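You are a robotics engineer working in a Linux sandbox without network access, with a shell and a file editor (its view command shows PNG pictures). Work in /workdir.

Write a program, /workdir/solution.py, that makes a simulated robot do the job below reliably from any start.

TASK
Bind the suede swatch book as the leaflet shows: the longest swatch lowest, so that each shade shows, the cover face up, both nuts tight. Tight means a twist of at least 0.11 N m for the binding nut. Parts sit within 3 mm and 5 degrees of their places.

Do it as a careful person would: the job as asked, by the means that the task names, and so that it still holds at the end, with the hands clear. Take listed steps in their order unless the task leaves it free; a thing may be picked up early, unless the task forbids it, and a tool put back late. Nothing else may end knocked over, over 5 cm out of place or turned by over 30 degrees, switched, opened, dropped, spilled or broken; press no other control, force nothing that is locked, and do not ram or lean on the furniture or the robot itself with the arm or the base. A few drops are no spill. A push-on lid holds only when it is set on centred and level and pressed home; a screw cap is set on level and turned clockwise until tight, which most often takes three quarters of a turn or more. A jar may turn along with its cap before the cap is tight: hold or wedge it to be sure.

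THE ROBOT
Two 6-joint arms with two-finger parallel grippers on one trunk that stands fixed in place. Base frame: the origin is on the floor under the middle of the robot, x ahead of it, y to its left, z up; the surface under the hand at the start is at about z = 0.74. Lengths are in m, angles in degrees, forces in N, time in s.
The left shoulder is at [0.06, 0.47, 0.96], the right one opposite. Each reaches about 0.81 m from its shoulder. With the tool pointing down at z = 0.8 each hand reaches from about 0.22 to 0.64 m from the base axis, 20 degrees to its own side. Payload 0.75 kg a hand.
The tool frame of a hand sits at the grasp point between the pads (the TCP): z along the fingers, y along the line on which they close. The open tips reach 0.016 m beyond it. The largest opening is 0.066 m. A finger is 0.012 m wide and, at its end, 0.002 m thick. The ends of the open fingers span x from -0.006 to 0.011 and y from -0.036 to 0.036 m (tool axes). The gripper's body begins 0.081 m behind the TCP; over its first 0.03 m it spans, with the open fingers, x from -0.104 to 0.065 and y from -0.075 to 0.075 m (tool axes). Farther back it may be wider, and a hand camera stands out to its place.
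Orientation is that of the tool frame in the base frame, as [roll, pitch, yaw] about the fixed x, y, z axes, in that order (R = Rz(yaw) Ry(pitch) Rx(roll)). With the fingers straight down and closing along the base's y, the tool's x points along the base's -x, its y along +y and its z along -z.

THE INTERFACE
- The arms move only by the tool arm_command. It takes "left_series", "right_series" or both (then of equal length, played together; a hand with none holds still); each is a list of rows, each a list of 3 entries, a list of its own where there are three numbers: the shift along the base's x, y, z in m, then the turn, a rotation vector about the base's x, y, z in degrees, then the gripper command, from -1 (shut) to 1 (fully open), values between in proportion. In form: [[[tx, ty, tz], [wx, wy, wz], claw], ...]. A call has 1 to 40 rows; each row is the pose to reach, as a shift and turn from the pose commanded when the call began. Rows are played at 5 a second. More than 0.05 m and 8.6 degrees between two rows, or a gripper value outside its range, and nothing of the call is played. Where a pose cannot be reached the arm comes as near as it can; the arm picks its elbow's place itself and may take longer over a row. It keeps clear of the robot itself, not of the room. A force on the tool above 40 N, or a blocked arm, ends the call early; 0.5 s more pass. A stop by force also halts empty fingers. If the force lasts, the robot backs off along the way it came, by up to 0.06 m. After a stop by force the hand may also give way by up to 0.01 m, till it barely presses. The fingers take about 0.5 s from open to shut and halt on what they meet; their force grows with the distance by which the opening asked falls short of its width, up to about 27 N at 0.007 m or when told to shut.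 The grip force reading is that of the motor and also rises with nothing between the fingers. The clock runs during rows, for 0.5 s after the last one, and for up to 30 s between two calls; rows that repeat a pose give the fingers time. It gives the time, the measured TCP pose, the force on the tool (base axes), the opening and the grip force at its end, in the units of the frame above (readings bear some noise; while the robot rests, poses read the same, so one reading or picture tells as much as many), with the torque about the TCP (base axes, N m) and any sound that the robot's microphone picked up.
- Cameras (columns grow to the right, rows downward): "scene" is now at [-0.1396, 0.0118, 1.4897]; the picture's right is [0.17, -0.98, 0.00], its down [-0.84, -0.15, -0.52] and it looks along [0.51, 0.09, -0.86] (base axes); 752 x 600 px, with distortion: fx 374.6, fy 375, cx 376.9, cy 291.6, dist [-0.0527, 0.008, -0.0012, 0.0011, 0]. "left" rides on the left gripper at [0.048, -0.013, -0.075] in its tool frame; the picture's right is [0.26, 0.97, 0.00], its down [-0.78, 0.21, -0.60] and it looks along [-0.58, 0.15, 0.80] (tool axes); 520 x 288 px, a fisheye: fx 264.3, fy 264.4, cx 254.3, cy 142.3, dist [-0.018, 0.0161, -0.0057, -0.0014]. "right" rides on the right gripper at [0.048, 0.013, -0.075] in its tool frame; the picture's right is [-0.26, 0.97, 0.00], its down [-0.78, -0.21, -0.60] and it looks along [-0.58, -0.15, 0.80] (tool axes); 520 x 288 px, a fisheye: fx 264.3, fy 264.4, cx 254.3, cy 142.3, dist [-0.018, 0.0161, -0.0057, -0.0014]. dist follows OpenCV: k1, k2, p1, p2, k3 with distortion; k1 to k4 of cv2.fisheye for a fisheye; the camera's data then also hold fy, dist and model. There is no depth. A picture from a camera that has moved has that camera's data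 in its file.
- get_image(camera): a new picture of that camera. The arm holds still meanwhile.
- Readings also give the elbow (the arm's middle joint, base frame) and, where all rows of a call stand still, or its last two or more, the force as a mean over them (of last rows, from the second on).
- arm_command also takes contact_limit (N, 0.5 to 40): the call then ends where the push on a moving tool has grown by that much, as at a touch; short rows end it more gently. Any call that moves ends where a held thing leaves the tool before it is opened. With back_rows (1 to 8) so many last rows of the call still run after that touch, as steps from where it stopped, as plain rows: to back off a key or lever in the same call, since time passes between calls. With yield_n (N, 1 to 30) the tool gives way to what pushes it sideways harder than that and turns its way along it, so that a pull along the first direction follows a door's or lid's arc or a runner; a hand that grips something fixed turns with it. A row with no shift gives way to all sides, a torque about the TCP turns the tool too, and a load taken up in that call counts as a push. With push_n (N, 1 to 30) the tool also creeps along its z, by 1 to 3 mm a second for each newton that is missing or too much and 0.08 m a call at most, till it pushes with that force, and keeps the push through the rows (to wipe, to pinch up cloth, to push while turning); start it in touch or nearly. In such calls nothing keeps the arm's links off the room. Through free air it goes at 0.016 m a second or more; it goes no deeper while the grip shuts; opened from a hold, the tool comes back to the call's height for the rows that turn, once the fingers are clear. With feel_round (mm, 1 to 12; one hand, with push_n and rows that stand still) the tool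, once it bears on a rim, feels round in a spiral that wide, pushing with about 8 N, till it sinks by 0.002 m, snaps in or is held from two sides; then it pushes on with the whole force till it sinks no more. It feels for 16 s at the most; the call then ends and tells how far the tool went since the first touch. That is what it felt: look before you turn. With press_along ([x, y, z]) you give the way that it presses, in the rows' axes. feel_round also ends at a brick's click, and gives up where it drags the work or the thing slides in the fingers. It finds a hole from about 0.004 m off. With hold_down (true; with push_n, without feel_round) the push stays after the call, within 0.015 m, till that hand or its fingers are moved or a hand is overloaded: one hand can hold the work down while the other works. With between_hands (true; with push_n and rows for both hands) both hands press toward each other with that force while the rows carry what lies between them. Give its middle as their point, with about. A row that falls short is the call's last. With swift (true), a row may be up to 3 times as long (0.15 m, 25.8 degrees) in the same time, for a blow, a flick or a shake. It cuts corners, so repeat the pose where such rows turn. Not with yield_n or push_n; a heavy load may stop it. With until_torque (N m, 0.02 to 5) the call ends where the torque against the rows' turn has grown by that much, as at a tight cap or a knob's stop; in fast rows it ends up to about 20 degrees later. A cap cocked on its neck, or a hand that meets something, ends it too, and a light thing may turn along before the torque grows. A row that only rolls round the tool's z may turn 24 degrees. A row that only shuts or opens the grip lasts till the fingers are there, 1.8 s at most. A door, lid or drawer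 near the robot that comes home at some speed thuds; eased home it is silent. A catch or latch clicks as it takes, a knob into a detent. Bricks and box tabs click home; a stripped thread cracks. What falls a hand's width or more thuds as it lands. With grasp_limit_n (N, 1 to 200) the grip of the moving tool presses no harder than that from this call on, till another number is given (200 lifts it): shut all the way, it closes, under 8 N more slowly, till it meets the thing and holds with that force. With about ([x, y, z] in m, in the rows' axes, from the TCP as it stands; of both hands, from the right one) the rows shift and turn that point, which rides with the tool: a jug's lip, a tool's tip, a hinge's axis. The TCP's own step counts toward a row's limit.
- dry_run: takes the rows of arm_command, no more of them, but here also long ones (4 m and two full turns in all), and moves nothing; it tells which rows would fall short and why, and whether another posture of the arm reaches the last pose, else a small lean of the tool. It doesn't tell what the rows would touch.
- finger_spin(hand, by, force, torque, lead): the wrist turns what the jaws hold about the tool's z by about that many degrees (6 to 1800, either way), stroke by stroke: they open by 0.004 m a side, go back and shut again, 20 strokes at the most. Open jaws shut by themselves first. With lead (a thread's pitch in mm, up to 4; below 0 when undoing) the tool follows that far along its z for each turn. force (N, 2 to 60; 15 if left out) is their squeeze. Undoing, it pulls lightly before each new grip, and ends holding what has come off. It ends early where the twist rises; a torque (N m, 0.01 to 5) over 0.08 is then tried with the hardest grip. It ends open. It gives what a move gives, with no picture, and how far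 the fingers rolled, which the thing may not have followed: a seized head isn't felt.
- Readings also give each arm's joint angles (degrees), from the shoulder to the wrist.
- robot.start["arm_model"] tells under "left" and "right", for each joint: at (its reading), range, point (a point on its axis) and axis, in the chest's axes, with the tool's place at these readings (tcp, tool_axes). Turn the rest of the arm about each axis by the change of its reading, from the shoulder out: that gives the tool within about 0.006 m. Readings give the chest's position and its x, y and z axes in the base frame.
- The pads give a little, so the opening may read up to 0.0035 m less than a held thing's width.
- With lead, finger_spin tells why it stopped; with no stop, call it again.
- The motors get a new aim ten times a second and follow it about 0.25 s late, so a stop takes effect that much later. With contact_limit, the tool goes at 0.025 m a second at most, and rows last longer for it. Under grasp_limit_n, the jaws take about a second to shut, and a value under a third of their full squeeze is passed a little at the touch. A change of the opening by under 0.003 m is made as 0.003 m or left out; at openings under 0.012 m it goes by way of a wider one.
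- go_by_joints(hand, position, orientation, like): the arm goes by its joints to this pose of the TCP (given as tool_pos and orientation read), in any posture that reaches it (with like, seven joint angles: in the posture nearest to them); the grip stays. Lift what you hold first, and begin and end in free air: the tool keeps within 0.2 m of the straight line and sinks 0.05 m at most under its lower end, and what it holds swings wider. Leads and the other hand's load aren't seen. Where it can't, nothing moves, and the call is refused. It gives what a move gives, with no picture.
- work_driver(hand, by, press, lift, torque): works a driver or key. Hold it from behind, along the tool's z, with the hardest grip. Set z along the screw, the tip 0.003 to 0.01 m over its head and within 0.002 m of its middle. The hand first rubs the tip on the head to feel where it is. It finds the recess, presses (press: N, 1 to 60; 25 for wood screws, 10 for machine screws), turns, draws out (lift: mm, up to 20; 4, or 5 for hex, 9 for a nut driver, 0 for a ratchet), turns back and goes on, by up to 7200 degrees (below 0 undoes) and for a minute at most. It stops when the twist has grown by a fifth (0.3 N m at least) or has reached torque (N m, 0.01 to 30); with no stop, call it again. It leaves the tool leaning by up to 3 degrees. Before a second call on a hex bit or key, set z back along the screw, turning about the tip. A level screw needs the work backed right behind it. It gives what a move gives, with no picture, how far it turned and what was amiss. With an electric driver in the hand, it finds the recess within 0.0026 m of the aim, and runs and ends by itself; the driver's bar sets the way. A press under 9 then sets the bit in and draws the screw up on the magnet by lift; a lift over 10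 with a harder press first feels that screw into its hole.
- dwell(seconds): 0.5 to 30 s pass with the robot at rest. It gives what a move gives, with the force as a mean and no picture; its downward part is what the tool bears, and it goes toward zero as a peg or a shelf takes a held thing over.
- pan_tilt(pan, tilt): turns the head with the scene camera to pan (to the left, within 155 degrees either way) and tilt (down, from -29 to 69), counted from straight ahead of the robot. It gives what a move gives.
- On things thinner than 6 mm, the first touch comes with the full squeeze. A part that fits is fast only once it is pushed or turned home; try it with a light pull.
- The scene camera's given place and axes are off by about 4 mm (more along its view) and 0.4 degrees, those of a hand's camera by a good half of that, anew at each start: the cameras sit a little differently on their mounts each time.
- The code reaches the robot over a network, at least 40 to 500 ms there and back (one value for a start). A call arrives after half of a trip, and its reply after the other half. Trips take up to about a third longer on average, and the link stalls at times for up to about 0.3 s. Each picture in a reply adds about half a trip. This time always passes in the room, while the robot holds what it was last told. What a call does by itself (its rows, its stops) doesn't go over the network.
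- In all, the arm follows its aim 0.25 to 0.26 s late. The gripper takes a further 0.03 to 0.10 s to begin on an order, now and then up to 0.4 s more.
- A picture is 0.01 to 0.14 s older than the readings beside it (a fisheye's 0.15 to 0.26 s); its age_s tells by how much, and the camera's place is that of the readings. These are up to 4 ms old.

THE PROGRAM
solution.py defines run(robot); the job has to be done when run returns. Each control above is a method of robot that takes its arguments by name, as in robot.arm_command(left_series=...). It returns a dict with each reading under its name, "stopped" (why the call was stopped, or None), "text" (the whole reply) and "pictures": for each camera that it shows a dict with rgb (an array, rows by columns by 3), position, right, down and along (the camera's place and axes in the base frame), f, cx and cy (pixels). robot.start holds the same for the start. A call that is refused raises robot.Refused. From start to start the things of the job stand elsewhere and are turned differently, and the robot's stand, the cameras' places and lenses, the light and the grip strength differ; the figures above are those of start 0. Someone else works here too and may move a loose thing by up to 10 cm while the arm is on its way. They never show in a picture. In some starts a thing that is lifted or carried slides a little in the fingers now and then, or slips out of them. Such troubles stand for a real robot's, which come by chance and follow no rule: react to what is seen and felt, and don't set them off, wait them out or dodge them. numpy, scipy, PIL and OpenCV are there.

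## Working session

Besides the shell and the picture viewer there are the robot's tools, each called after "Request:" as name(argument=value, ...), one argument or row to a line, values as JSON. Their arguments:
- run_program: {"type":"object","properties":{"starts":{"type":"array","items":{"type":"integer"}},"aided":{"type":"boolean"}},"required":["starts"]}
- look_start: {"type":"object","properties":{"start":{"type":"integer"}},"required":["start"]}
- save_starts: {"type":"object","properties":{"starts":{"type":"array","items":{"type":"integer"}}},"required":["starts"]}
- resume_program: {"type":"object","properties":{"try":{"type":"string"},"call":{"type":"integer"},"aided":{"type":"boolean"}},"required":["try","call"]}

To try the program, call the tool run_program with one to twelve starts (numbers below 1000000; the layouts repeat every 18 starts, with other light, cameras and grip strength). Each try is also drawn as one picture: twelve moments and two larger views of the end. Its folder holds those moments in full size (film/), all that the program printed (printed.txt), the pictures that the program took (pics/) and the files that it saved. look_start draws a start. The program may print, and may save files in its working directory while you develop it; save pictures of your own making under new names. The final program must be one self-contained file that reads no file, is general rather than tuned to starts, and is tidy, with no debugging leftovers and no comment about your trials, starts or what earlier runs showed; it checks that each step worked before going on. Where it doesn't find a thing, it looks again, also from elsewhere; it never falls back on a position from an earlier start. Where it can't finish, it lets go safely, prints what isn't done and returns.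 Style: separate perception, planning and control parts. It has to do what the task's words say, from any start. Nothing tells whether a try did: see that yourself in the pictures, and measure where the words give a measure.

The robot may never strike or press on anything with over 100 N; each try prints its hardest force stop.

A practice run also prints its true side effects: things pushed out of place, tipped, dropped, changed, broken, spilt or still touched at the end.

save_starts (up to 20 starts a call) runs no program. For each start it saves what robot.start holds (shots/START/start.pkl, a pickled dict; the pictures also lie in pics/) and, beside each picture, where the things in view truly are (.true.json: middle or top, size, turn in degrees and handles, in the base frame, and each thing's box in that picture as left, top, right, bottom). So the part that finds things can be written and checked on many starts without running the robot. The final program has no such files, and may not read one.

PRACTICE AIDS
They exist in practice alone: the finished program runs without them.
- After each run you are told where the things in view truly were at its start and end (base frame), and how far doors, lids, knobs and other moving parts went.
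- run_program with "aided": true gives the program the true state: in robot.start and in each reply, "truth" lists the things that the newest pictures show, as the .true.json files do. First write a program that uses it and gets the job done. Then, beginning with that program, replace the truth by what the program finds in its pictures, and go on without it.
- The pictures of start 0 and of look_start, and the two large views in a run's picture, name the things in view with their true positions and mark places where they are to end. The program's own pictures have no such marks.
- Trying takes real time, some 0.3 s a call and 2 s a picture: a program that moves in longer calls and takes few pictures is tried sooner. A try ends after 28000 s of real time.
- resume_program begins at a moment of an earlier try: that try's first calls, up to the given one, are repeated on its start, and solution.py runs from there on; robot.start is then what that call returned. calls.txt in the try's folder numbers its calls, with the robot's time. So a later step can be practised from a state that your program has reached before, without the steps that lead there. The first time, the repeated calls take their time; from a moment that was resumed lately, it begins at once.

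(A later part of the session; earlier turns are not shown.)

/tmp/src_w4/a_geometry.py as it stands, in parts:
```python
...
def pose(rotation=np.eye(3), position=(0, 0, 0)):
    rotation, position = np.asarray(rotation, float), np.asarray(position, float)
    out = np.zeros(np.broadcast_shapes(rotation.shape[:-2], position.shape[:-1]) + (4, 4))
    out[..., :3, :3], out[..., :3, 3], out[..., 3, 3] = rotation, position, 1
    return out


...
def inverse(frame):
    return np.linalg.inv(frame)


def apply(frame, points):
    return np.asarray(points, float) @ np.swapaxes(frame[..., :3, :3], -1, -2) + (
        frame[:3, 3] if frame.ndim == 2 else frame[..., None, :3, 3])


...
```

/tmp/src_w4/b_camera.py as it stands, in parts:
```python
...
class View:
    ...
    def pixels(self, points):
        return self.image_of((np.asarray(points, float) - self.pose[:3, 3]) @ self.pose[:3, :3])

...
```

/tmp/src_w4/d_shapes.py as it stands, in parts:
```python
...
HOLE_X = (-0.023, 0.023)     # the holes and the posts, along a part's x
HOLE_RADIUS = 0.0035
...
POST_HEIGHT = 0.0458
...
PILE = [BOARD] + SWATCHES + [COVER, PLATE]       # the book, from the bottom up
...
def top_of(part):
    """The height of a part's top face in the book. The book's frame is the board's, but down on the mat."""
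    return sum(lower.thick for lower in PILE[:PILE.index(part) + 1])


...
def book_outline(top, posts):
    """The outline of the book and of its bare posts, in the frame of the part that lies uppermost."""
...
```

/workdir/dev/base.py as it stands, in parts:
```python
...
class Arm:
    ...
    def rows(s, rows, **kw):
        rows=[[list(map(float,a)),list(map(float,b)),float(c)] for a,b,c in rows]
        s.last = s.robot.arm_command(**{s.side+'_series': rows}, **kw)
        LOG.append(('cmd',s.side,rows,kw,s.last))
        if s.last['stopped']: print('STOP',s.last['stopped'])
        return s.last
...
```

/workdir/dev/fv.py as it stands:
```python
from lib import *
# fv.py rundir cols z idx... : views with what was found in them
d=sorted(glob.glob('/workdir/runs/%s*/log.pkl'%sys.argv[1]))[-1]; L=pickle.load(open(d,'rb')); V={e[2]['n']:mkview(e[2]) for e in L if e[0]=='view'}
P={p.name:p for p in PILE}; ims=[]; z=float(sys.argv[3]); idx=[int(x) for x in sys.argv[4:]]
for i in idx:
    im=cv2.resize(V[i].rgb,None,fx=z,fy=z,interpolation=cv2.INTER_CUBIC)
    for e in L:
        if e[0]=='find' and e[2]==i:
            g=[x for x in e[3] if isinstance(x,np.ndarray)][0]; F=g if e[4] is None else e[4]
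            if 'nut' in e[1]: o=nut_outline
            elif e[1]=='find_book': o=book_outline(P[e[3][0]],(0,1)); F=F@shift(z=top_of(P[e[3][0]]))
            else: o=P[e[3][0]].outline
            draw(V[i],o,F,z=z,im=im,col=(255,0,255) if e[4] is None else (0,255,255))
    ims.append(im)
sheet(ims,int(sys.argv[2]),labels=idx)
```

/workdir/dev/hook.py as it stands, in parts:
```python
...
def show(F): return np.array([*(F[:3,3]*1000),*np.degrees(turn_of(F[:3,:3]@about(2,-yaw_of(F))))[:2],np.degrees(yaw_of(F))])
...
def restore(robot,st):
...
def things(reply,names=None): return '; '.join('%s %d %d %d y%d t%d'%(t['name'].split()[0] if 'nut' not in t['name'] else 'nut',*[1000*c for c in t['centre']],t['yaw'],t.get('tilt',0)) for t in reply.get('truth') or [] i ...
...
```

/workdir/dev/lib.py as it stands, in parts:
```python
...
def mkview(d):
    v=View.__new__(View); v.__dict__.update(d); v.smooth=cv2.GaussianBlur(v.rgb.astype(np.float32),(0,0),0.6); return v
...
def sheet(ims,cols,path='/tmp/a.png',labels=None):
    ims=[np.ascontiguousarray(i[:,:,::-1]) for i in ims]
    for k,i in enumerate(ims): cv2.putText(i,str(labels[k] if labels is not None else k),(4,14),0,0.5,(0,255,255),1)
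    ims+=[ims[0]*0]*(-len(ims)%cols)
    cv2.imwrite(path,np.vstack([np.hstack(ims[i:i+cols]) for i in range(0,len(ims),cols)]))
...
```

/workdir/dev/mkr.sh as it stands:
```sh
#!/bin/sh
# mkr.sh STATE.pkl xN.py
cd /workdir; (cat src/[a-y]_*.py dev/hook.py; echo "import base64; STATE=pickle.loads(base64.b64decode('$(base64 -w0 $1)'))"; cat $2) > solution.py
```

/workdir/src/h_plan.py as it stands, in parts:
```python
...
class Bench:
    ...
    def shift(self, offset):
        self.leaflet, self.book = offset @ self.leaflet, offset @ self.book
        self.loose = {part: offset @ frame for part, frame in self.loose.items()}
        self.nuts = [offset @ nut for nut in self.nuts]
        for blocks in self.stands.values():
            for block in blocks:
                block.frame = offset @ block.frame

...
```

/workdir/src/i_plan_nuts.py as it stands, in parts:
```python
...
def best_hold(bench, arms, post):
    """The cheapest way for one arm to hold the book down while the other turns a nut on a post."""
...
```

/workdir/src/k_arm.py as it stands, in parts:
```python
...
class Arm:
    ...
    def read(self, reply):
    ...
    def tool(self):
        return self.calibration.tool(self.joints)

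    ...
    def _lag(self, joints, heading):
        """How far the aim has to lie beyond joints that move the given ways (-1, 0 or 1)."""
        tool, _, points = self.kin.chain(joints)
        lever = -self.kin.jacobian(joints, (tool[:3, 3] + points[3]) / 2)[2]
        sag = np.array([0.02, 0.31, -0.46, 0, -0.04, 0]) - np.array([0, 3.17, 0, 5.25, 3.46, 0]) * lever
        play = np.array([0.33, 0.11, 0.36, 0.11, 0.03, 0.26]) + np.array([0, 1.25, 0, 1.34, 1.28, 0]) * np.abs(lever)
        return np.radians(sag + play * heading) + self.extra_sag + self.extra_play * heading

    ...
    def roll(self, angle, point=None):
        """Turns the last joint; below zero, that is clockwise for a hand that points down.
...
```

```bash
cd /workdir; cat src/c_fit.py src/e_survey.py
```

```text
# ======================================================================================
# Perception: fitting the outlines of known shapes to pictures
# ======================================================================================

def stroke(start, end, outward, group, weight=1.0, spacing=0.002):
    """Points along a straight edge. A row holds place, direction, outward side, weight and group."""
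    start, end = np.asarray(start, float), np.asarray(end, float)
    length = np.linalg.norm(end - start)
    count = max(3, int(length / spacing))
    places = start + (end - start) * ((np.arange(count) + 0.5) / count)[:, None]
    return np.hstack([places, np.tile([*(end - start) / length, *outward, weight, group], (count, 1))])


def arc(centre, radius, angles, group, weight=1.0, hole=False):
    """Points along a level circle, in the form that stroke gives."""
    out = np.stack([np.cos(angles), np.sin(angles), 0 * angles], 1)
    return np.hstack([np.asarray(centre) + radius * out, np.cross([0, 0, 1], out), -out if hole else out,
                      np.tile([weight, group], (len(angles), 1))])


def cylinder(eye, centre, radius, top, foot, group):
    """The outline of an upright cylinder as it is seen from eye."""
    toward = np.arctan2(eye[1] - centre[1], eye[0] - centre[0])
    half = np.arccos(min(1.0, radius / np.hypot(eye[0] - centre[0], eye[1] - centre[1])))
    count = int(10 + 1400 * radius)
    rows = [arc((*centre, top), radius, toward + np.linspace(half, 2 * np.pi - half, count), group)]
    if half > 0.6:
        for angle in (toward - half, toward + half):
            out = np.array([np.cos(angle), np.sin(angle), 0])
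            rows.append(stroke((*centre, foot) + radius * out, (*centre, top) + radius * out, out, group))
    return np.vstack(rows)


def nearest_edges(view, pixels, normals, span):
    """How far along its normal each pixel's likeliest edge lies, and how clear that edge is (0 to 1)."""
    offsets = np.arange(-span - 1, span + 1.01, 0.5)
    line = pixels[:, None] + normals[:, None] * offsets[:, None]
    side = normals[:, None, ::-1] * [0.8, -0.8]
    profile = (view.sample(line - side) + view.sample(line) + view.sample(line + side)) / 3
    slope = np.linalg.norm(profile[:, 2:] - profile[:, :-2], axis=2)
    before, here, after = slope[:, :-2], slope[:, 1:-1], slope[:, 2:]
    contrast = here / (profile[:, 2:-2].mean(2) + 40)
    clear = contrast ** 2 / (contrast ** 2 + 0.06 ** 2) * ((here >= before) & (here > after))
    offsets = offsets[2:-2]
    best = np.arange(len(pixels)), np.argmax(clear * contrast ** 0.35 * np.exp(-(offsets / span) ** 2), 1)
    fine = 0.25 * (after - before)[best] / np.maximum((2 * here - before - after)[best], 1e-6)
    return offsets[best[1]] + np.clip(fine, -0.25, 0.25), clear[best]


class Fit:
    """The pose at which a shape's outline agrees best with some views.

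    outline(eye) gives the rows of the outline seen from eye, in the shape's frame; spread
    is how far the pose may be off along and about the axes of that frame.
    """

    def __init__(self, views, outline, guess, spread, spans=(6, 4, 3, 2, 2)):
        self.frame = guess
        prior = np.diag(1 / np.asarray(spread, float) ** 2)
        for span in spans:
            found = [self._matches(view, outline, span) for view in views]
            slopes, misses, clear, weights, groups, self.pixels = (np.concatenate(part) for part in zip(*found))
            off, step = gap(inverse(guess) @ self.frame, np.eye(4)), np.zeros(6)
            for scale in (span, span / 2, span / 4, span / 4):
                trust = weights * clear / (1 + ((misses - slopes @ step) / scale) ** 2) ** 2 / 0.5 ** 2
                self.cover = np.linalg.inv((slopes.T * trust) @ slopes + prior)
                step = self.cover @ ((slopes.T * trust) @ misses - prior @ off)
            self.frame = self.frame @ nudged(np.eye(4), step)
        self.groups = groups.astype(int)
        self.agree = clear * np.exp(-((misses - slopes @ step) / 0.9) ** 2)

    def _matches(self, view, outline, span):
        rows = outline(apply(inverse(self.frame), view.pose[:3, 3]))
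        rows = rows[view.shows(view.pixels(apply(self.frame, rows[:, :3])), span + 1)]
        places, tiny = rows[:, :3], 1e-5
        pixels = view.pixels(apply(self.frame, places))
        moved = np.stack([view.pixels(apply(self.frame, places + tiny * axis)) - pixels for axis in np.eye(3)], 2) / tiny
        normals = np.einsum('nij,nj->ni', moved, rows[:, 3:6])[:, ::-1] * [1, -1]
        normals /= np.linalg.norm(normals, axis=1, keepdims=True) + 1e-9
        slope = np.einsum('ni,nij->nj', normals, moved)
        outward = np.where((slope * rows[:, 6:9]).sum(1, keepdims=True) < 0, -1, 1)
        misses, clear = nearest_edges(view, pixels, normals * outward, span)
        return np.hstack([slope, np.cross(places, slope)]) * outward, misses, clear, rows[:, 9], rows[:, 10], pixels

    def support(self, *groups):
        """The share of the visible points of these groups that lie on a clear edge; NaN if too few show."""
        chosen = np.isin(self.groups, groups) if groups else np.ones(len(self.groups), bool)
        return float(self.agree[chosen].mean()) if chosen.sum() >= 4 else np.nan

    @property
    def doubt(self):
        return np.sqrt(np.diag(self.cover))


def contrast_along(view, outline, guess, steps, reach):
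    """For each step away from guess, how unlike the colours are that the outline parts there."""
    rows = outline(apply(inverse(guess), view.pose[:3, 3]))
    rows = rows[np.argsort(rows[:, 10], kind='stable')][::1 + len(rows) // 160]
    centre = view.pixels(apply(guess, rows[:, :3]))
    normals = (view.pixels(apply(guess, rows[:, :3] + 1e-5 * rows[:, 3:6])) - centre)[:, ::-1] * [1, -1]
    normals *= reach / (np.linalg.norm(normals, axis=1, keepdims=True) + 1e-12)
    pixels = view.pixels(apply(guess @ steps, rows[:, :3]))
    first, second = view.sample(pixels + normals), view.sample(pixels - normals)
    contrast = np.linalg.norm(first - second, axis=2) / ((first + second).mean(2) / 2 + 40)
    seen = view.shows(pixels) * rows[:, 9]
    return (seen * contrast / (contrast + 0.2)).sum(1) / (seen.sum(1) + 0.1 * rows[:, 9].sum())


def likeliest(views, outline, guess, steps, reach=2.5):
    """The frame, of those that lie the given steps from guess, at which the outline stands out the most."""
    return guess @ steps[np.argmax(sum(contrast_along(view, outline, guess, steps, reach) for view in views))]


def steps_within(x=0.0, y=0.0, z=0.0, yaw=0.0, nod=0.0, pitch=0.001, lever=0.06):
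    """A lattice of frames: shifts, turns about z and nods about y."""
    def ticks(most, tick):
        return np.arange(-np.floor(most / tick + 1e-6), most / tick + 1e-6) * tick
    steps = lattice_of(*(ticks(most, pitch) for most in (x, y, z)), ticks(yaw, pitch / lever), ticks(nod, 2 * pitch / lever))
    return pose(about(2, steps[:, 3]) @ about(1, steps[:, 4]), steps[:, :3])


# ======================================================================================
# Perception: finding things by their colours in a wide picture
# ======================================================================================

def shade_of(colours):
    """Lightness, redness and blueness."""
    log = np.log(np.asarray(colours, np.float32) + 0.02)
    return np.stack([log.mean(-1), log[..., 0] - log[..., 1], log[..., 2] - log[..., 1]], -1)


def likeness(shades, colour):
    """How well shades agree with a colour, from 0 to 1. Brass gleams, so only its hue counts."""
    if np.array_equal(colour, BRASS):
        red, yellow = shades[..., 1], -shades[..., 2]
        return np.clip((yellow - 0.25) / 0.3, 0, 1) * np.exp(-((red - 0.26 * yellow) / 0.13) ** 2)
    return np.exp(-(((shades - shade_of(colour)) / [0.24, 0.11, 0.11]) ** 2).sum(-1))


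def face_pattern(part, height=0.0):
    """Points on the plain portion of a part's face, and points just off each of its sides."""
    inset, off = min(0.005, part.width / 4), 0.006
    xs = np.linspace(part.head + inset, (TITLE_X - 0.005 if part is COVER else part.tail) - inset, 8)
    ys = np.linspace(-1, 1, 3) * (part.width / 2 - inset)
    beside = [lattice_of(xs, [side * (part.width / 2 + off)], [height]) for side in (-1, 1)]
    beyond = [lattice_of([x], ys, [height]) for x in (part.head - off, part.tail + off)]
    return lattice_of(xs, ys, [height]), beside + beyond


class Survey:
    """What one picture shows of the bench, to within a centimetre or so."""

    BENCH = lattice_of(np.arange(0.2, 0.8, 0.006), np.arange(-0.45, 0.7, 0.006), [MAT_Z])

    def __init__(self, view, leaflet=None):
        self.view = view
        pixels = view.pixels(self.BENCH)
        colours = view.sample(pixels[view.shows(pixels)])
        pale = colours[np.ptp(colours, axis=1) < 0.25 * colours.max(1)]
        level = np.percentile(pale.mean(1), 80) if len(pale) else 200
        white = pale[np.abs(pale.mean(1) / level - 1) < 0.1]
        self.shades = shade_of(view.smooth / (np.median(white, 0) if len(white) else level))
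        self.leaflet = self._leaflet() if leaflet is None else leaflet

    def _shades(self, points):
        return self.view.sample(self.view.pixels(points), self.shades)

    def _like(self, points, colour):
        pixels = self.view.pixels(points)
        return likeness(self.view.sample(pixels, self.shades), colour) * self.view.shows(pixels)

    def _leaflet(self):
        """The leaflet is a pale rectangle before a darker wall, with dark drawings along its foot."""
        rim = leaflet_outline(None)[::2]
        sides = [rim[:, :3] + off * rim[:, 6:9] for off in (-0.008, 0.008)]
        paper = cv2.morphologyEx(self.shades[..., 0], cv2.MORPH_CLOSE, np.ones((9, 9), np.uint8))
        drawing = lattice_of([0], np.linspace(-0.18, -0.06, 5), [0.04, 0.055])
        drawing[:, 0] = LEAFLET_LEAN * drawing[:, 2]
        best = np.array([0.63, 0.12, 0.0])
        for ticks, pitch in (((17, 34, 4), (0.008, 0.008, 0.04)), ((3, 3, 3), (0.003, 0.003, 0.012))):
            poses = best + lattice_of(*(np.arange(-n, n + 1) for n in ticks)) * pitch
            frames = flat_pose(poses[:, 0], poses[:, 1], MAT_Z, poses[:, 2])
            inner, outer = (self.view.sample(self.view.pixels(apply(frames, side)), paper) for side in sides)
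            dark = -self._shades(apply(frames, drawing))[..., 0]
            best = poses[np.argmax(np.tanh((inner - outer) / 0.15).mean(1) + 0.3 * np.clip(dark / 0.7, 0, 1).mean(1))]
        guess = flat_pose(best[0], best[1], MAT_Z, best[2])
        return Fit([self.view], leaflet_outline, guess, (0.02, 0.02, 1e-4, 1e-4, 1e-4, 0.1), (5, 4, 3, 2)).frame

    def _hidden_by_leaflet(self, points):
        eye, local = apply(inverse(self.leaflet), self.view.pose[:3, 3]), apply(inverse(self.leaflet), points)
        depth, eye_depth = (p[..., 0] - LEAFLET_LEAN * p[..., 2] + 0.008 for p in (local, eye))
        crossing = eye + (local - eye) * (eye_depth / (eye_depth - depth))[..., None]
        return (depth > 0) & (np.abs(crossing[..., 1]) < LEAFLET_SIZE[0] / 2 + 0.01)

    def _seeds(self, z, colour):
        points = self.BENCH + [0, 0, z - MAT_Z]
        like = self._like(points, colour) * ~self._hidden_by_leaflet(points)
        best = np.argsort(-like)[:2500]
        return points[best[like[best] > 0.4]]

    def _search(self, seeds, middle, merit):
        """The frame of the best merit, of those whose point middle lies near a seed."""
        if len(seeds) == 0:
            return None, 0.0
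        seeds = np.unique(np.round(seeds[:, :2] / 0.012), axis=0) * 0.012
        poses = np.hstack([np.repeat(seeds, 36, 0), np.tile(np.arange(36) * np.pi / 18, len(seeds))[:, None]])
        for keep, pitch in ((12, (0.003, 0.003, 0.04)), (1, (0.001, 0.001, 0.015)), (1, None)):
            frames = flat_pose(poses[:, 0], poses[:, 1], 0, poses[:, 2]) @ shift(-middle)
            merits = merit(frames)
            order = np.argsort(-merits)[:keep]
            if pitch is None:
                return frames[order[0]], merits[order[0]]
            poses = (poses[order, None] + lattice_of(*[np.arange(-2, 3)] * 3) * pitch).reshape(-1, 3)

    def _brass(self, frame, points):
        """How much yellower than a neutral ground the picture is about the given points."""
        near = lattice_of([-0.003, 0, 0.003], [-0.003, 0, 0.003], [0])
        return -self._shades(apply(frame, points)[:, None] + near)[..., 2].min(1).mean()

    def _title(self, frames, height):
        """How much the cover's gilt title shows, from 0 to 1."""
        shades = self._shades(apply(frames, lattice_of([TITLE_X], np.linspace(-0.014, 0.014, 5), [height])))
        return np.clip(-shades[..., 2] / 0.25, 0, 1).mean(-1)

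    def _marks(self, part, frame):
        """The evidence that the part's head end is where frame has it."""
        if part is BOARD:
            return self._brass(frame, lattice_of(HOLE_X, [0], [0.01, 0.02, 0.03]))
        if part is COVER:
            return self._title(frame, 0)
        near = lattice_of([-0.002, 0, 0.002], [-0.002, 0, 0.002], [0])
        return -self._like(apply(frame, lattice_of(HOLE_X, [0], [0]))[:, None] + near, part.colour).min(1).mean()

    def flat(self, part, z):
        """The frame of a loose part whose top face is at about the height z, or None."""
        face, around = face_pattern(part, z)

        def merit(frames):
            outside = np.array([self._like(apply(frames, side), part.colour).mean(1) for side in around])
            inside = self._like(apply(frames, face), part.colour).mean(1)
            if part is COVER:
                inside *= 0.5 + 0.5 * self._title(frames, z)
            return inside - 0.4 * outside.max(0) - 0.6 * outside.mean(0)
        frame, best = self._search(self._seeds(z, part.colour), part.middle, merit)
        if best < 0.4:
            return None
        frame = Fit([self.view], part.sides, frame @ shift(z=z), (0.003, 0.003, 1e-4, 1e-4, 1e-4, 0.04), (2, 2)).frame
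        return max(frame, part.reversed(frame), key=lambda end: self._marks(part, end))

    def book(self, top):
        """The book's frame when the given part lies uppermost, or None."""
        if top is BOARD:
            frame = self.flat(BOARD, MAT_Z + BOARD.thick)
            return None if frame is None else frame @ shift(z=-BOARD.thick)
        pile = PILE[1:PILE.index(top) + 1]
        faces = [lattice_of([part.tail - 0.004], [-0.015, 0, 0.015], [MAT_Z + top_of(part)]) for part in pile[:-1]]
        faces.append(face_pattern(top, MAT_Z + top_of(top))[0])
        around = face_pattern(top, MAT_Z + top_of(top))[1]

        def merit(frames):
            like = [self._like(apply(frames, face), part.colour).mean(1) for part, face in zip(pile, faces)]
            outside = np.mean([self._like(apply(frames, side), top.colour).mean(1) for side in around], 0)
            return 0.5 * like[-1] + 0.5 * np.mean(like[:-1] or like, 0) - outside
        frame, best = self._search(self._seeds(MAT_Z + top_of(top), top.colour), top.middle, merit)
        if best < 0.35:
            return None
        frame = frame @ shift(z=MAT_Z)
        ends = [frame, top.reversed(frame)] if len(pile) == 1 else [frame]
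        return max(ends, key=lambda end: self._brass(end, lattice_of(HOLE_X, [0], [0.02, 0.03])))

    def bare(self, points):
        """How much the mat looks bare at the given points, from 0 to 1."""
        pixels = self.view.pixels(points)
        shades = self.view.sample(pixels, self.shades)
        shades[..., 0] = np.minimum(shades[..., 0] + 0.35, 0)
        return likeness(shades, (0.98, 0.98, 0.98)) * self.view.shows(pixels) * ~self._hidden_by_leaflet(points)

    def nuts(self):
        """The frames of the brass nuts that stand on the mat, the clearest first."""
        seeds = self._seeds(MAT_Z + 0.008, BRASS)
        spots = (seeds[:, None] + lattice_of([-0.002, 0, 0.002], [-0.002, 0, 0.002], [0])).reshape(-1, 3)
        circle = arc((0, 0, 0), 1, np.arange(12) * np.pi / 6, 0)[:, :3]
        inner = self._like(spots[:, None] + 0.005 * circle, BRASS).mean(1)
        rim = self._like(spots[:, None] + 0.018 * circle, BRASS).max(1)
        ground = np.sort(self.bare(spots[:, None] + 0.022 * circle), 1)[:, -6:].mean(1)
        merits, found = (inner - 0.7 * rim) * ground, []
        for index in np.argsort(-merits):
            if merits[index] > 0.3 and all(np.linalg.norm(spots[index, :2] - nut[:2, 3]) > 0.017 for nut in found):
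                found.append(shift(*spots[index, :2], MAT_Z))
        return found
```

```bash
cd /workdir/dev; python fv.py 038_start5 2 1.2 11 12; cp /tmp/a.png /tmp/a1.png; python fv.py 038_start2 2 1.2 40 46; cp /tmp/a.png /tmp/a2.png; python fv.py 038_start6 2 1.2 76 81; cp /tmp/a.png /tmp/a3.png; python -c "
import cv2,numpy as np
cv2.imwrite('/tmp/a.png',np.vstack([cv2.imread('/tmp/a%d.png'%i) for i in (1,2,3)]))"; cd ..; f=runs/038_start5/trace.txt; n=$(grep -n "SETBACK" $f | sed -n 3p | cut -d: -f1); sed -n "$((n-62)),$((n))p" $f | grep -v "z60.3\|z55.3" | cut -c1-130; sed -n 9,16p $f | cut -c1-130
```

```text
  view 32 not fixed
  find_flat v32 red swatch [ 0.3 -0.0  0.4 -0.0  0.1 -0.0] 0.89 0.88 0.94 nan 0.50 0.48
    glide z23.6 [ 1.2 -0.7 -1.2 -0.4 -0.4  0.2] F [-3.5  0.4  2.5]
    glide z18.6 [ 1.0 -0.7 -1.2 -0.5 -0.4  0.2] F [-3.6  0.7  2.0]
    glide z14.6 [ 0.3 -0.8  0.1 -0.6 -0.3  0.3] F [-4.4  0.2  1.7]
  view 33 not fixed
  find_held v33 red swatch [-0.0 -0.5  0.2 -0.4  0.2  0.4] 0.80 0.84 0.95 nan 0.53 0.44
put_on_posts left t=282 stretch 0.381
  find_book v34 brown swatch [-0.5  0.1  0.0  0.0  0.0 -0.1] 0.10 0.80 0.35 nan 0.61 0.67
_enter_posts left t=288 stretch 0.537
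  find_held v35 red swatch [-0.0 -0.1 -0.0  0.2  0.0 -0.1] 0.96 0.98 0.97 nan 0.63 0.42
    glide z52.3 [-0.4  1.1  1.0  0.3  0.6  0.0] F [-2.0  0.9  1.8]
    glide z52.3 [ 0.1 -1.6 -1.0 -0.9  0.1 -0.1] F [-4.0  2.9  1.9]
    glide z52.3 [-0.4  0.4 -0.9 -0.5  0.3  0.2] F [-1.8  1.1  2.4]
    glide z43.3 [-0.4  2.1  4.7  0.0  0.2  0.2] F [-2.9  4.2  6.8]
  find_held v36 red swatch [ 0.1 -0.0  0.1  0.1 -0.1 -0.1] 0.94 0.97 0.96 nan 0.56 0.61
 -> _enter_posts False
  find_book v37 brown swatch [-0.3  0.3  0.0  0.0  0.0 -0.1] 0.14 0.81 0.57 nan 0.62 0.69
_enter_posts left t=319 stretch 0.541
  find_held v38 red swatch [ 0.0 -0.1 -0.4 -0.2  2.0 -0.0] 0.95 0.97 0.97 nan 0.65 0.56
    glide z52.3 [-0.3 -0.3 -0.3 -0.5  0.5  0.1] F [-1.8  2.4  2.2]
    glide z43.3 [-0.2  1.2  4.8 -0.1  0.4  0.0] F [-1.6  1.8  7.6]
  find_held v39 red swatch [-0.0  0.0  0.1  0.0 -0.2  0.0] 0.91 0.97 0.97 nan 0.52 0.41
 -> _enter_posts False
  find_book v40 brown swatch [0.6 0.7 0.0 0.0 0.0 0.0] 0.10 0.79 0.40 nan 0.57 0.69
_enter_posts left t=336 stretch 0.538
  find_held v41 red swatch [ 0.1  0.0 -0.4  0.8  4.5 -0.3] 0.97 0.97 0.96 nan 0.53 0.48
    glide z52.3 [-0.2  0.8 -0.4  0.3 -0.1  0.2] F [-1.6  1.3  2.5]
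    glide z52.3 [-0.4  1.5  0.3  0.4  0.1  0.0] F [ 2.6 -1.4  1.4]
    glide z52.3 [ 0.4 -1.6 -1.3 -0.8 -0.1 -0.1] F [-4.5  3.7  1.8]
    glide z52.3 [-0.1  0.7  0.8  0.0  0.1  0.0] F [-0.4  1.9  2.4]
    glide z43.3 [ 0.2  1.6  4.8  0.3 -0.0  0.1] F [-0.7  3.3  7.5]
  find_held v42 red swatch [ 0.1 -0.1  0.1  0.4  0.2 -0.0] 0.95 0.97 0.96 nan 0.76 0.63
 -> _enter_posts False
  find_book v43 brown swatch [-0.0  0.7  0.0  0.0  0.0  0.0] 0.26 0.84 nan nan 0.56 0.60
_enter_posts left t=375 stretch 0.522
  find_held v44 red swatch [ 0.0  0.0 -0.0 -0.1  0.1  0.0] 0.96 0.96 0.96 nan 0.54 0.46
    glide z52.3 [ 0.7 -0.7 -0.7 -0.9  0.1 -0.2] F [-1.4  1.6  2.1]
    glide z52.3 [0.0 0.4 1.0 0.0 0.1 0.1] F [0.2 0.0 1.8]
    glide z43.3 [ 0.8  0.8  4.7  0.2 -0.1 -0.0] F [-1.0  1.7  7.7]
  find_held v45 red swatch [ 0.0 -0.0  0.0  0.3  0.6 -0.1] 0.94 0.96 0.95 nan 0.68 0.65
 -> _enter_posts False
  SETBACK the red swatch does not go onto the posts
  find_flat v10 back board [ 0.1  0.1 -0.4 -0.2  0.0 -0.0] 0.94 0.94 0.96 0.96 0.36 0.62
  find_flat v11 back board [-0.2 -0.1  0.1  0.1  0.0 -0.0] 0.95 0.96 0.97 nan 0.58 0.69
    glide z10.8 [ 0.2 -0.3  0.3  0.2  0.0 -0.0] F [-2.3  3.3  1.8]
    glide z5.8 [-0.5 -0.4  0.6  0.2  0.2  0.0] F [-2.9  3.3  2.2]
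    glide z1.8 [-0.7 -0.3  0.3  0.2  0.2  0.1] F [-3.3  4.6  3.8]
  find_held v12 back board NONE 0.44 0.27 0.81 nan 0.10 0.12
  SETBACK the back board is askew in the hand
 ! take Setback('the back board is askew in the hand')
```

View /tmp/a.png

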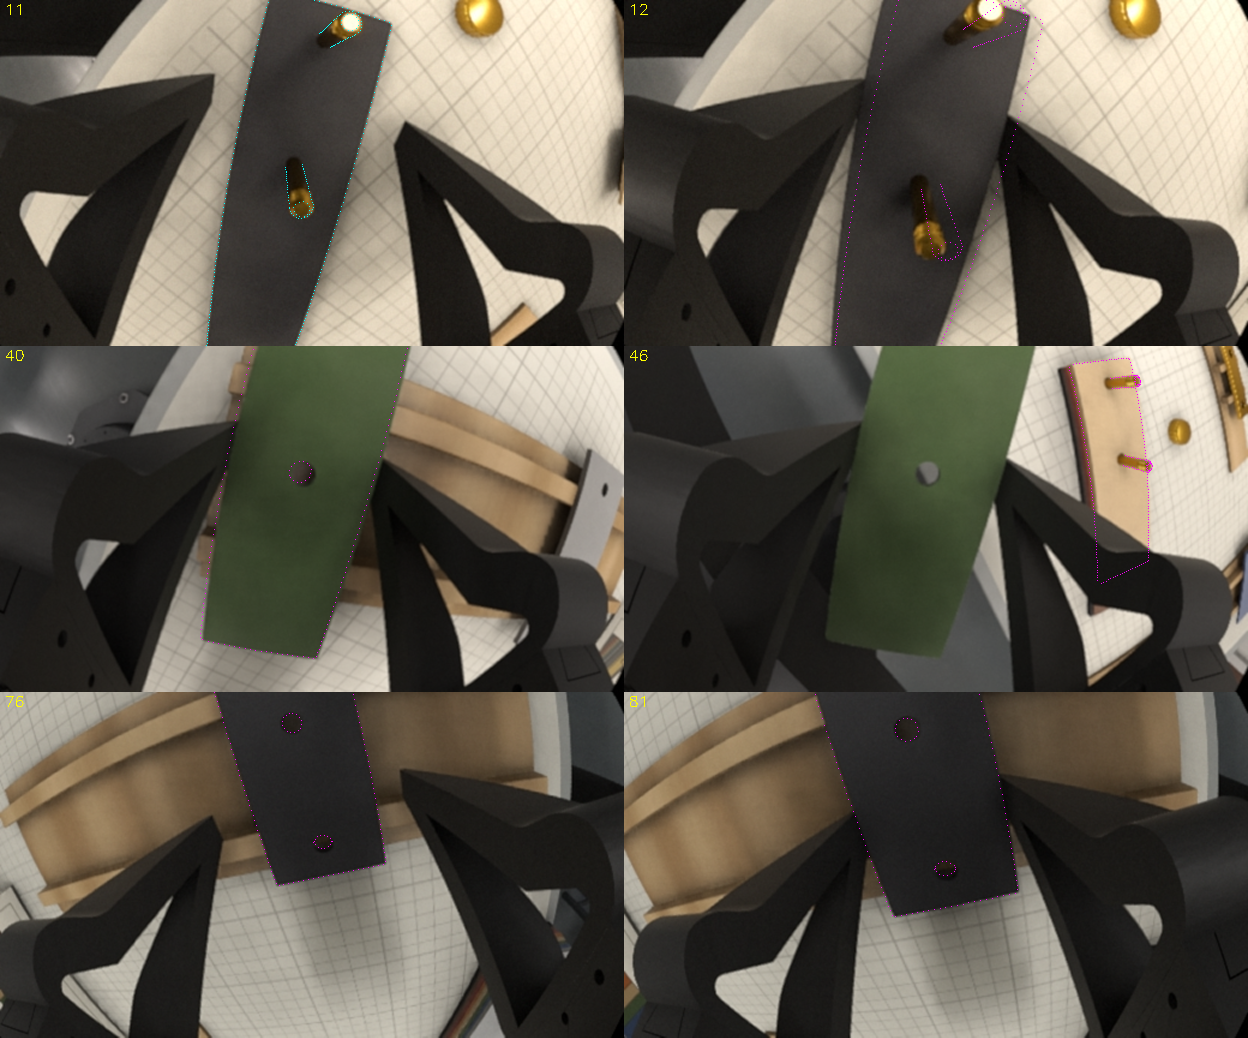

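```bash
cd /workdir/dev; cat > t39.py <<'EOF'
from lib import *
L=pickle.load(open('/workdir/runs/%s/log.pkl'%sys.argv[1],'rb')); V={e[2]['n']:mkview(e[2]) for e in L if e[0]=='view'}
ims=[]; B=None; want=[int(x) for x in sys.argv[2:]]; P={p.name:p for p in PILE}
for e in L:
    if e[0]!='find': continue
    if e[1]=='find_book' and e[4] is not None: B=e[4]
    if e[2] in want and e[1]=='find_held':
        v=V[e[2]]; F=e[4]; part=P[e[3][0]]
        for p in (0,1):
            c=v.pixels(apply(F,[[HOLE_X[p],0,0]]))[0]; M=np.array([[7,0,150-7*c[0]],[0,7,150-7*c[1]]]); im=cv2.warpAffine(v.rgb,M,(300,300),flags=cv2.INTER_CUBIC)
            a=np.arange(24)*np.pi/12; circ=np.stack([np.cos(a),np.sin(a),0*a],1)
            for pts,col in ((apply(F,circ*HOLE_RADIUS+[HOLE_X[p],0,0]),(0,255,255)),(apply(B,circ*0.002+[HOLE_X[p],0,POST_HEIGHT]),(255,0,255))):
                for q in v.pixels(pts): cv2.circle(im,tuple((M@[*q,1]).round().astype(int).tolist()),1,col,-1)
            ims.append(im)
        print(e[2],((inverse(B)@F)[:3,3]*1000).round(1))
    if e[2] in want and e[1]=='find_book':
        v=V[e[2]]
        for p in (0,1):
            c=v.pixels(apply(B,[[HOLE_X[p],0,0.032]]))[0]; M=np.array([[4,0,150-4*c[0]],[0,4,150-4*c[1]]]); im=cv2.warpAffine(v.rgb,M,(300,300),flags=cv2.INTER_CUBIC)
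            top=P[e[3][0]]; F=B@shift(z=top_of(top)); rows=book_outline(top,(0,1))(apply(inverse(F),v.pose[:3,3]))
            for q in v.pixels(apply(F,rows[:,:3])): cv2.circle(im,tuple((M@[*q,1]).round().astype(int).tolist()),1,(0,255,255),-1)
            ims.append(im)
sheet(ims,4)
EOF
python t39.py 038_start5 37 39 40 42 43 45
```

```text
39 [-0.40  1.50 48.50]
42 [-0.20  1.80 48.60]
45 [  0.20   1.00  48.20]
```

View /tmp/a.png

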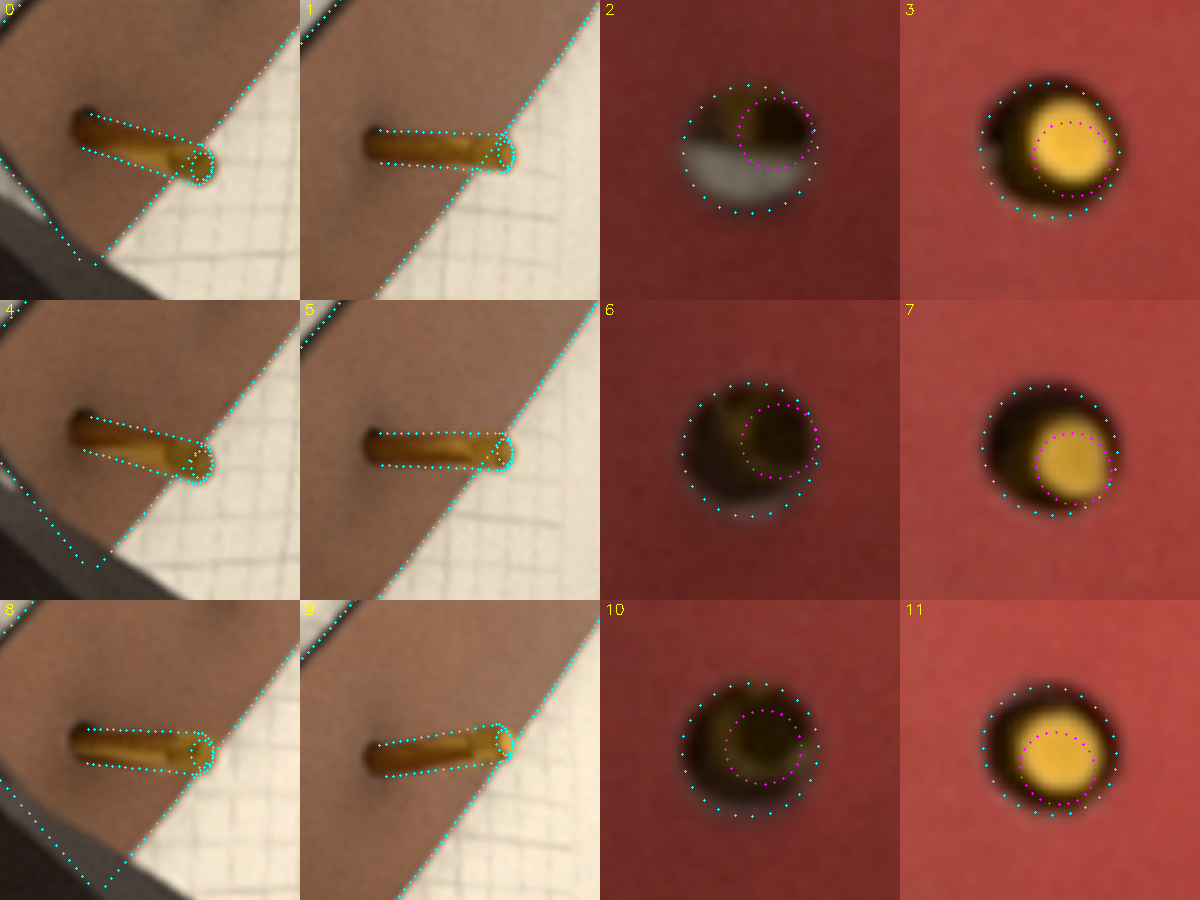

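```bash
cd /workdir; awk '$2>896 && $2<915' runs/038_start6/calls.txt; cat > dev/x14.py <<'EOF'
def run(robot):
    job=restore(robot,STATE); print(things(robot.start)); print('\n'.join(l for l in robot.start['text'].split('\n') if 'reach' in l or 'pos' in l or 'angles' in l or 'force' in l or 'orient' in l or 'width' in l))
    b=job.bench; print(show(b.book)); h=best_hold(b,job.arms,0); print(h.turner.side,np.degrees([h.first,h.last]),h.cost)
    for a in job.arms: print(np.degrees(a.aim),np.degrees(a.joints))
EOF
dev/mkr.sh runs/038_start6/af910.pkl dev/x14.py; python - <<'EOF'
import pickle,numpy as np
for f in ('st_bindbrown','st_bindgreen','st_fasten0','af910'):
    s=pickle.load(open('/workdir/runs/038_start6/%s.pkl'%f,'rb')); b=s['book']; print(f,(b[:2,3]*1000).round(),np.degrees(np.arctan2(b[1,0],b[0,0])).round(1))
EOF
```

```text
458 896.5 s arm_command
459 898.0 s arm_command
460 899.5 s arm_command
461 901.4 s arm_command
462 903.1 s arm_command
463 904.9 s arm_command
464 906.6 s arm_command
465 908.1 s arm_command
466 910.8 s arm_command
467 911.9 s arm_command
468 913.2 s arm_command
st_bindbrown [294. -44.] 75.0
st_bindgreen [289. -47.] 72.2
st_fasten0 [288. -46.] 72.4
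af910 [283. -45.] 70.9
```

Request:
resume_program(
  try="038_start6",
  call=465,
  aided=true,
)

```text
start 6: the program ran to its end; ended at 908 s after 0 calls; force stops 0; side effects: sb brown is still touched; sb red is still touched; sb nut1 is still touched; picture: runs/043_start6/film.png
truly, at the start (base frame, m): back board middle [0.405, 0.059, 0.763], turned -128.0 degrees; brown swatch middle [0.459, -0.203, 0.758], turned -91.0 degrees; red swatch middle [0.413, 0.275, 0.758], turned -86.0 degrees; orange swatch middle [0.309, -0.201, 0.758], turned -91.0 degrees; beige swatch middle [0.563, 0.285, 0.758], turned -86.0 degrees; green swatch middle [0.338, 0.27, 0.758], turned -86.0 degrees; blue swatch middle [0.534, -0.204, 0.758], turned -91.0 degrees; grey swatch middle [0.488, 0.28, 0.758], turned -86.0 degrees; front cover middle [0.384, -0.202, 0.758], turned -91.0 degrees; binding plate middle [0.531, 0.025, 0.757], turned -91.0 degrees; binding nut middle [0.652, 0.275, 0.746], turned 59.0 degrees; binding nut middle [0.479, 0.177, 0.746], turned 116.0 degrees; swatch rack middle [0.421, -0.202, 0.748], turned -91.0 degrees; plate rest middle [0.531, 0.025, 0.747], turned -91.0 degrees; swatch rack middle [0.45, 0.277, 0.748], turned -86.0 degrees; swatch book leaflet middle [0.679, 0.02, 0.885], turned -90.0 degrees
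truly, at the end (base frame, m): back board middle [0.298, 0.005, 0.763], turned 71.0 degrees; brown swatch middle [0.298, 0.004, 0.748], turned 71.0 degrees; red swatch middle [0.296, -0.002, 0.751], turned 70.0 degrees; orange swatch middle [0.293, -0.008, 0.755], turned 70.0 degrees; beige swatch middle [0.292, -0.014, 0.758], turned 70.0 degrees; green swatch middle [0.289, -0.019, 0.761], turned 70.0 degrees; blue swatch middle [0.287, -0.025, 0.765], turned 71.0 degrees; grey swatch middle [0.285, -0.031, 0.768], turned 71.0 degrees; front cover middle [0.283, -0.036, 0.772], turned 71.0 degrees; binding plate middle [0.28, -0.044, 0.775], turned -109.0 degrees; binding nut middle [0.652, 0.275, 0.746], turned 59.0 degrees; binding nut middle [0.273, -0.067, 0.79], turned 29.0 degrees; swatch rack middle [0.421, -0.202, 0.748], turned -91.0 degrees; plate rest middle [0.532, 0.025, 0.747], turned -91.0 degrees; swatch rack middle [0.45, 0.277, 0.748], turned -86.0 degrees; swatch book leaflet middle [0.679, 0.02, 0.885], turned -90.0 degrees
back 298 5 763 y71 t0; brown 298 4 748 y71 t0; red 296 -2 751 y70 t0; orange 293 -8 755 y70 t0; beige 292 -14 758 y70 t0; green 289 -19 761 y70 t0; blue 287 -25 765 y71 t0; grey 285 -31 768 y71 t0; front 283 -36 772 y71 t0; binding 280 -44 775 y-109 t0; nut 652 275 746 y59 t0; nut 273 -67 790 y29 t0
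left_tool_pos: [0.3324, 0.086, 0.7636]
left_orientation: [179.5, -26.3, -133.7]
left_wrist_force: [-0.7, -0.5, 10.0]
left_grip_width: 0.0
left_finger_force: 0.2
left_joint angles: [43.8, 41.5, 0.0, 91.2, 33.8, 53.1, 68.0]
right_tool_pos: [0.277, -0.0771, 0.7968]
right_orientation: [179.7, 3.9, 97.7]
right_wrist_force: [-1.1, -1.5, 3.1]
right_grip_width: 0.0179
right_finger_force: 22.7
right_joint angles: [62.2, 34.2, 0.0, 92.3, -3.0, 56.5, 146.2]
chest position: [-0.0001, 0.0001, 0.9599]
[282.6 -45.3 740.0   0.0   0.0  70.9]
right [ 148.6 -151.4] 0.5731688643308669
[43.6 41.6 91.3 33.1 53.2 68.1] [44.0 41.6 91.0 34.3 53.2 67.9]
[62.0 33.2 92.0 -2.9 56.6 36.6] [61.9 34.3 92.5 -2.9 56.6 36.6]
```

```bash
cd /workdir; cat > dev/x14.py <<'EOF'
def run(robot):
    job=restore(robot,STATE); a=job.arms[1]; a.read(robot.start)
    a.aim=a.joints+a._lag(a.joints,0)
    nut=[t for t in robot.start['truth'] if 'nut' in t['name'] and t['centre'][2]>.76][0]
    print('nut in tool',apply(inverse(a.tool),np.array(nut['centre']))*1000,'tool',show(a.tool))
    for i in range(9):
        try: a.roll(np.radians(-18))
        except Setback as e: print(e); break
        r=a.reply; t={x['name']:x for x in r['truth']}; nut=[t for t in r['truth'] if 'nut' in t['name'] and t['centre'][2]>.76][0]
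        print(np.degrees(a.joints),a.tool[:3,3]*1000,a.force,a.torque*10,'plate',np.array(t['binding plate']['centre'])*1000,t['binding plate']['yaw'],'nut',np.array(nut['centre'])*1000,nut['yaw'],nut.get('tilt'),'w',a.width,'L',r['left_tool_pos'])
    robot.get_image(camera='scene'); robot.get_image(camera='right'); robot.get_image(camera='left')
EOF
dev/mkr.sh runs/038_start6/af910.pkl dev/x14.py
```

```text
(no output)
```

Request:
resume_program(
  try="038_start6",
  call=465,
  aided=true,
)

```text
start 6: the program ran to its end; ended at 914 s after 7 calls; force stops 0; side effects: none; picture: runs/044_start6/film.png
truly, at the start (base frame, m): back board middle [0.405, 0.059, 0.763], turned -128.0 degrees; brown swatch middle [0.459, -0.203, 0.758], turned -91.0 degrees; red swatch middle [0.413, 0.275, 0.758], turned -86.0 degrees; orange swatch middle [0.309, -0.201, 0.758], turned -91.0 degrees; beige swatch middle [0.563, 0.285, 0.758], turned -86.0 degrees; green swatch middle [0.338, 0.27, 0.758], turned -86.0 degrees; blue swatch middle [0.534, -0.204, 0.758], turned -91.0 degrees; grey swatch middle [0.488, 0.28, 0.758], turned -86.0 degrees; front cover middle [0.384, -0.202, 0.758], turned -91.0 degrees; binding plate middle [0.531, 0.025, 0.757], turned -91.0 degrees; binding nut middle [0.652, 0.275, 0.746], turned 59.0 degrees; binding nut middle [0.479, 0.177, 0.746], turned 116.0 degrees; swatch rack middle [0.421, -0.202, 0.748], turned -91.0 degrees; plate rest middle [0.531, 0.025, 0.747], turned -91.0 degrees; swatch rack middle [0.45, 0.277, 0.748], turned -86.0 degrees; swatch book leaflet middle [0.679, 0.02, 0.885], turned -90.0 degrees
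truly, at the end (base frame, m): back board middle [0.289, 0.006, 0.763], turned 66.0 degrees; brown swatch middle [0.289, 0.005, 0.748], turned 66.0 degrees; red swatch middle [0.287, -0.001, 0.751], turned 66.0 degrees; orange swatch middle [0.284, -0.007, 0.755], turned 66.0 degrees; beige swatch middle [0.281, -0.012, 0.758], turned 66.0 degrees; green swatch middle [0.279, -0.017, 0.761], turned 66.0 degrees; blue swatch middle [0.276, -0.023, 0.765], turned 66.0 degrees; grey swatch middle [0.274, -0.029, 0.768], turned 66.0 degrees; front cover middle [0.271, -0.034, 0.772], turned 66.0 degrees; binding plate middle [0.268, -0.042, 0.775], turned -114.0 degrees; binding nut middle [0.652, 0.275, 0.746], turned 59.0 degrees; binding nut middle [0.258, -0.063, 0.79], turned -15.0 degrees; swatch rack middle [0.421, -0.202, 0.748], turned -91.0 degrees; plate rest middle [0.532, 0.025, 0.747], turned -91.0 degrees; swatch rack middle [0.45, 0.277, 0.748], turned -86.0 degrees; swatch book leaflet middle [0.679, 0.02, 0.885], turned -90.0 degrees
nut in tool [ 3.6 -2.8 10.0] tool [276.0 -70.2 800.0 -12.0 179.5  93.8]
[ 62.0  34.2  92.4  -3.3  56.5 129.3] [277.6 -71.5 799.7] [0.1 1.1 3.5] [-1.0 -0.5 -2.7] plate [280.0 -44.0 775.0] -109.0 nut [273.0 -66.0 790.0] 32.0 0 w 0.0186 L [0.3323, 0.086, 0.7636]
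[ 62.0  34.2  92.4  -3.6  56.2 111.3] [279.1 -71.3 799.7] [ 2.4 -0.2  1.4] [-0.1 -0.1 -1.6] plate [280.0 -44.0 775.0] -109.0 nut [272.0 -66.0 790.0] 32.0 0 w 0.0188 L [0.3323, 0.086, 0.7636]
[62.0 34.2 92.4 -4.0 55.6 94.0] [280.9 -70.4 799.4] [3.8 2.4 1.2] [-0.3  0.3 -2.6] plate [279.0 -44.0 775.0] -109.0 nut [272.0 -66.0 790.0] 32.0 0 w 0.0179 L [0.3322, 0.0859, 0.7636]
the right arm was stopped: stopped in row 2 (right hand): the held thing left the tool; the commanded pose is now the measured one
```

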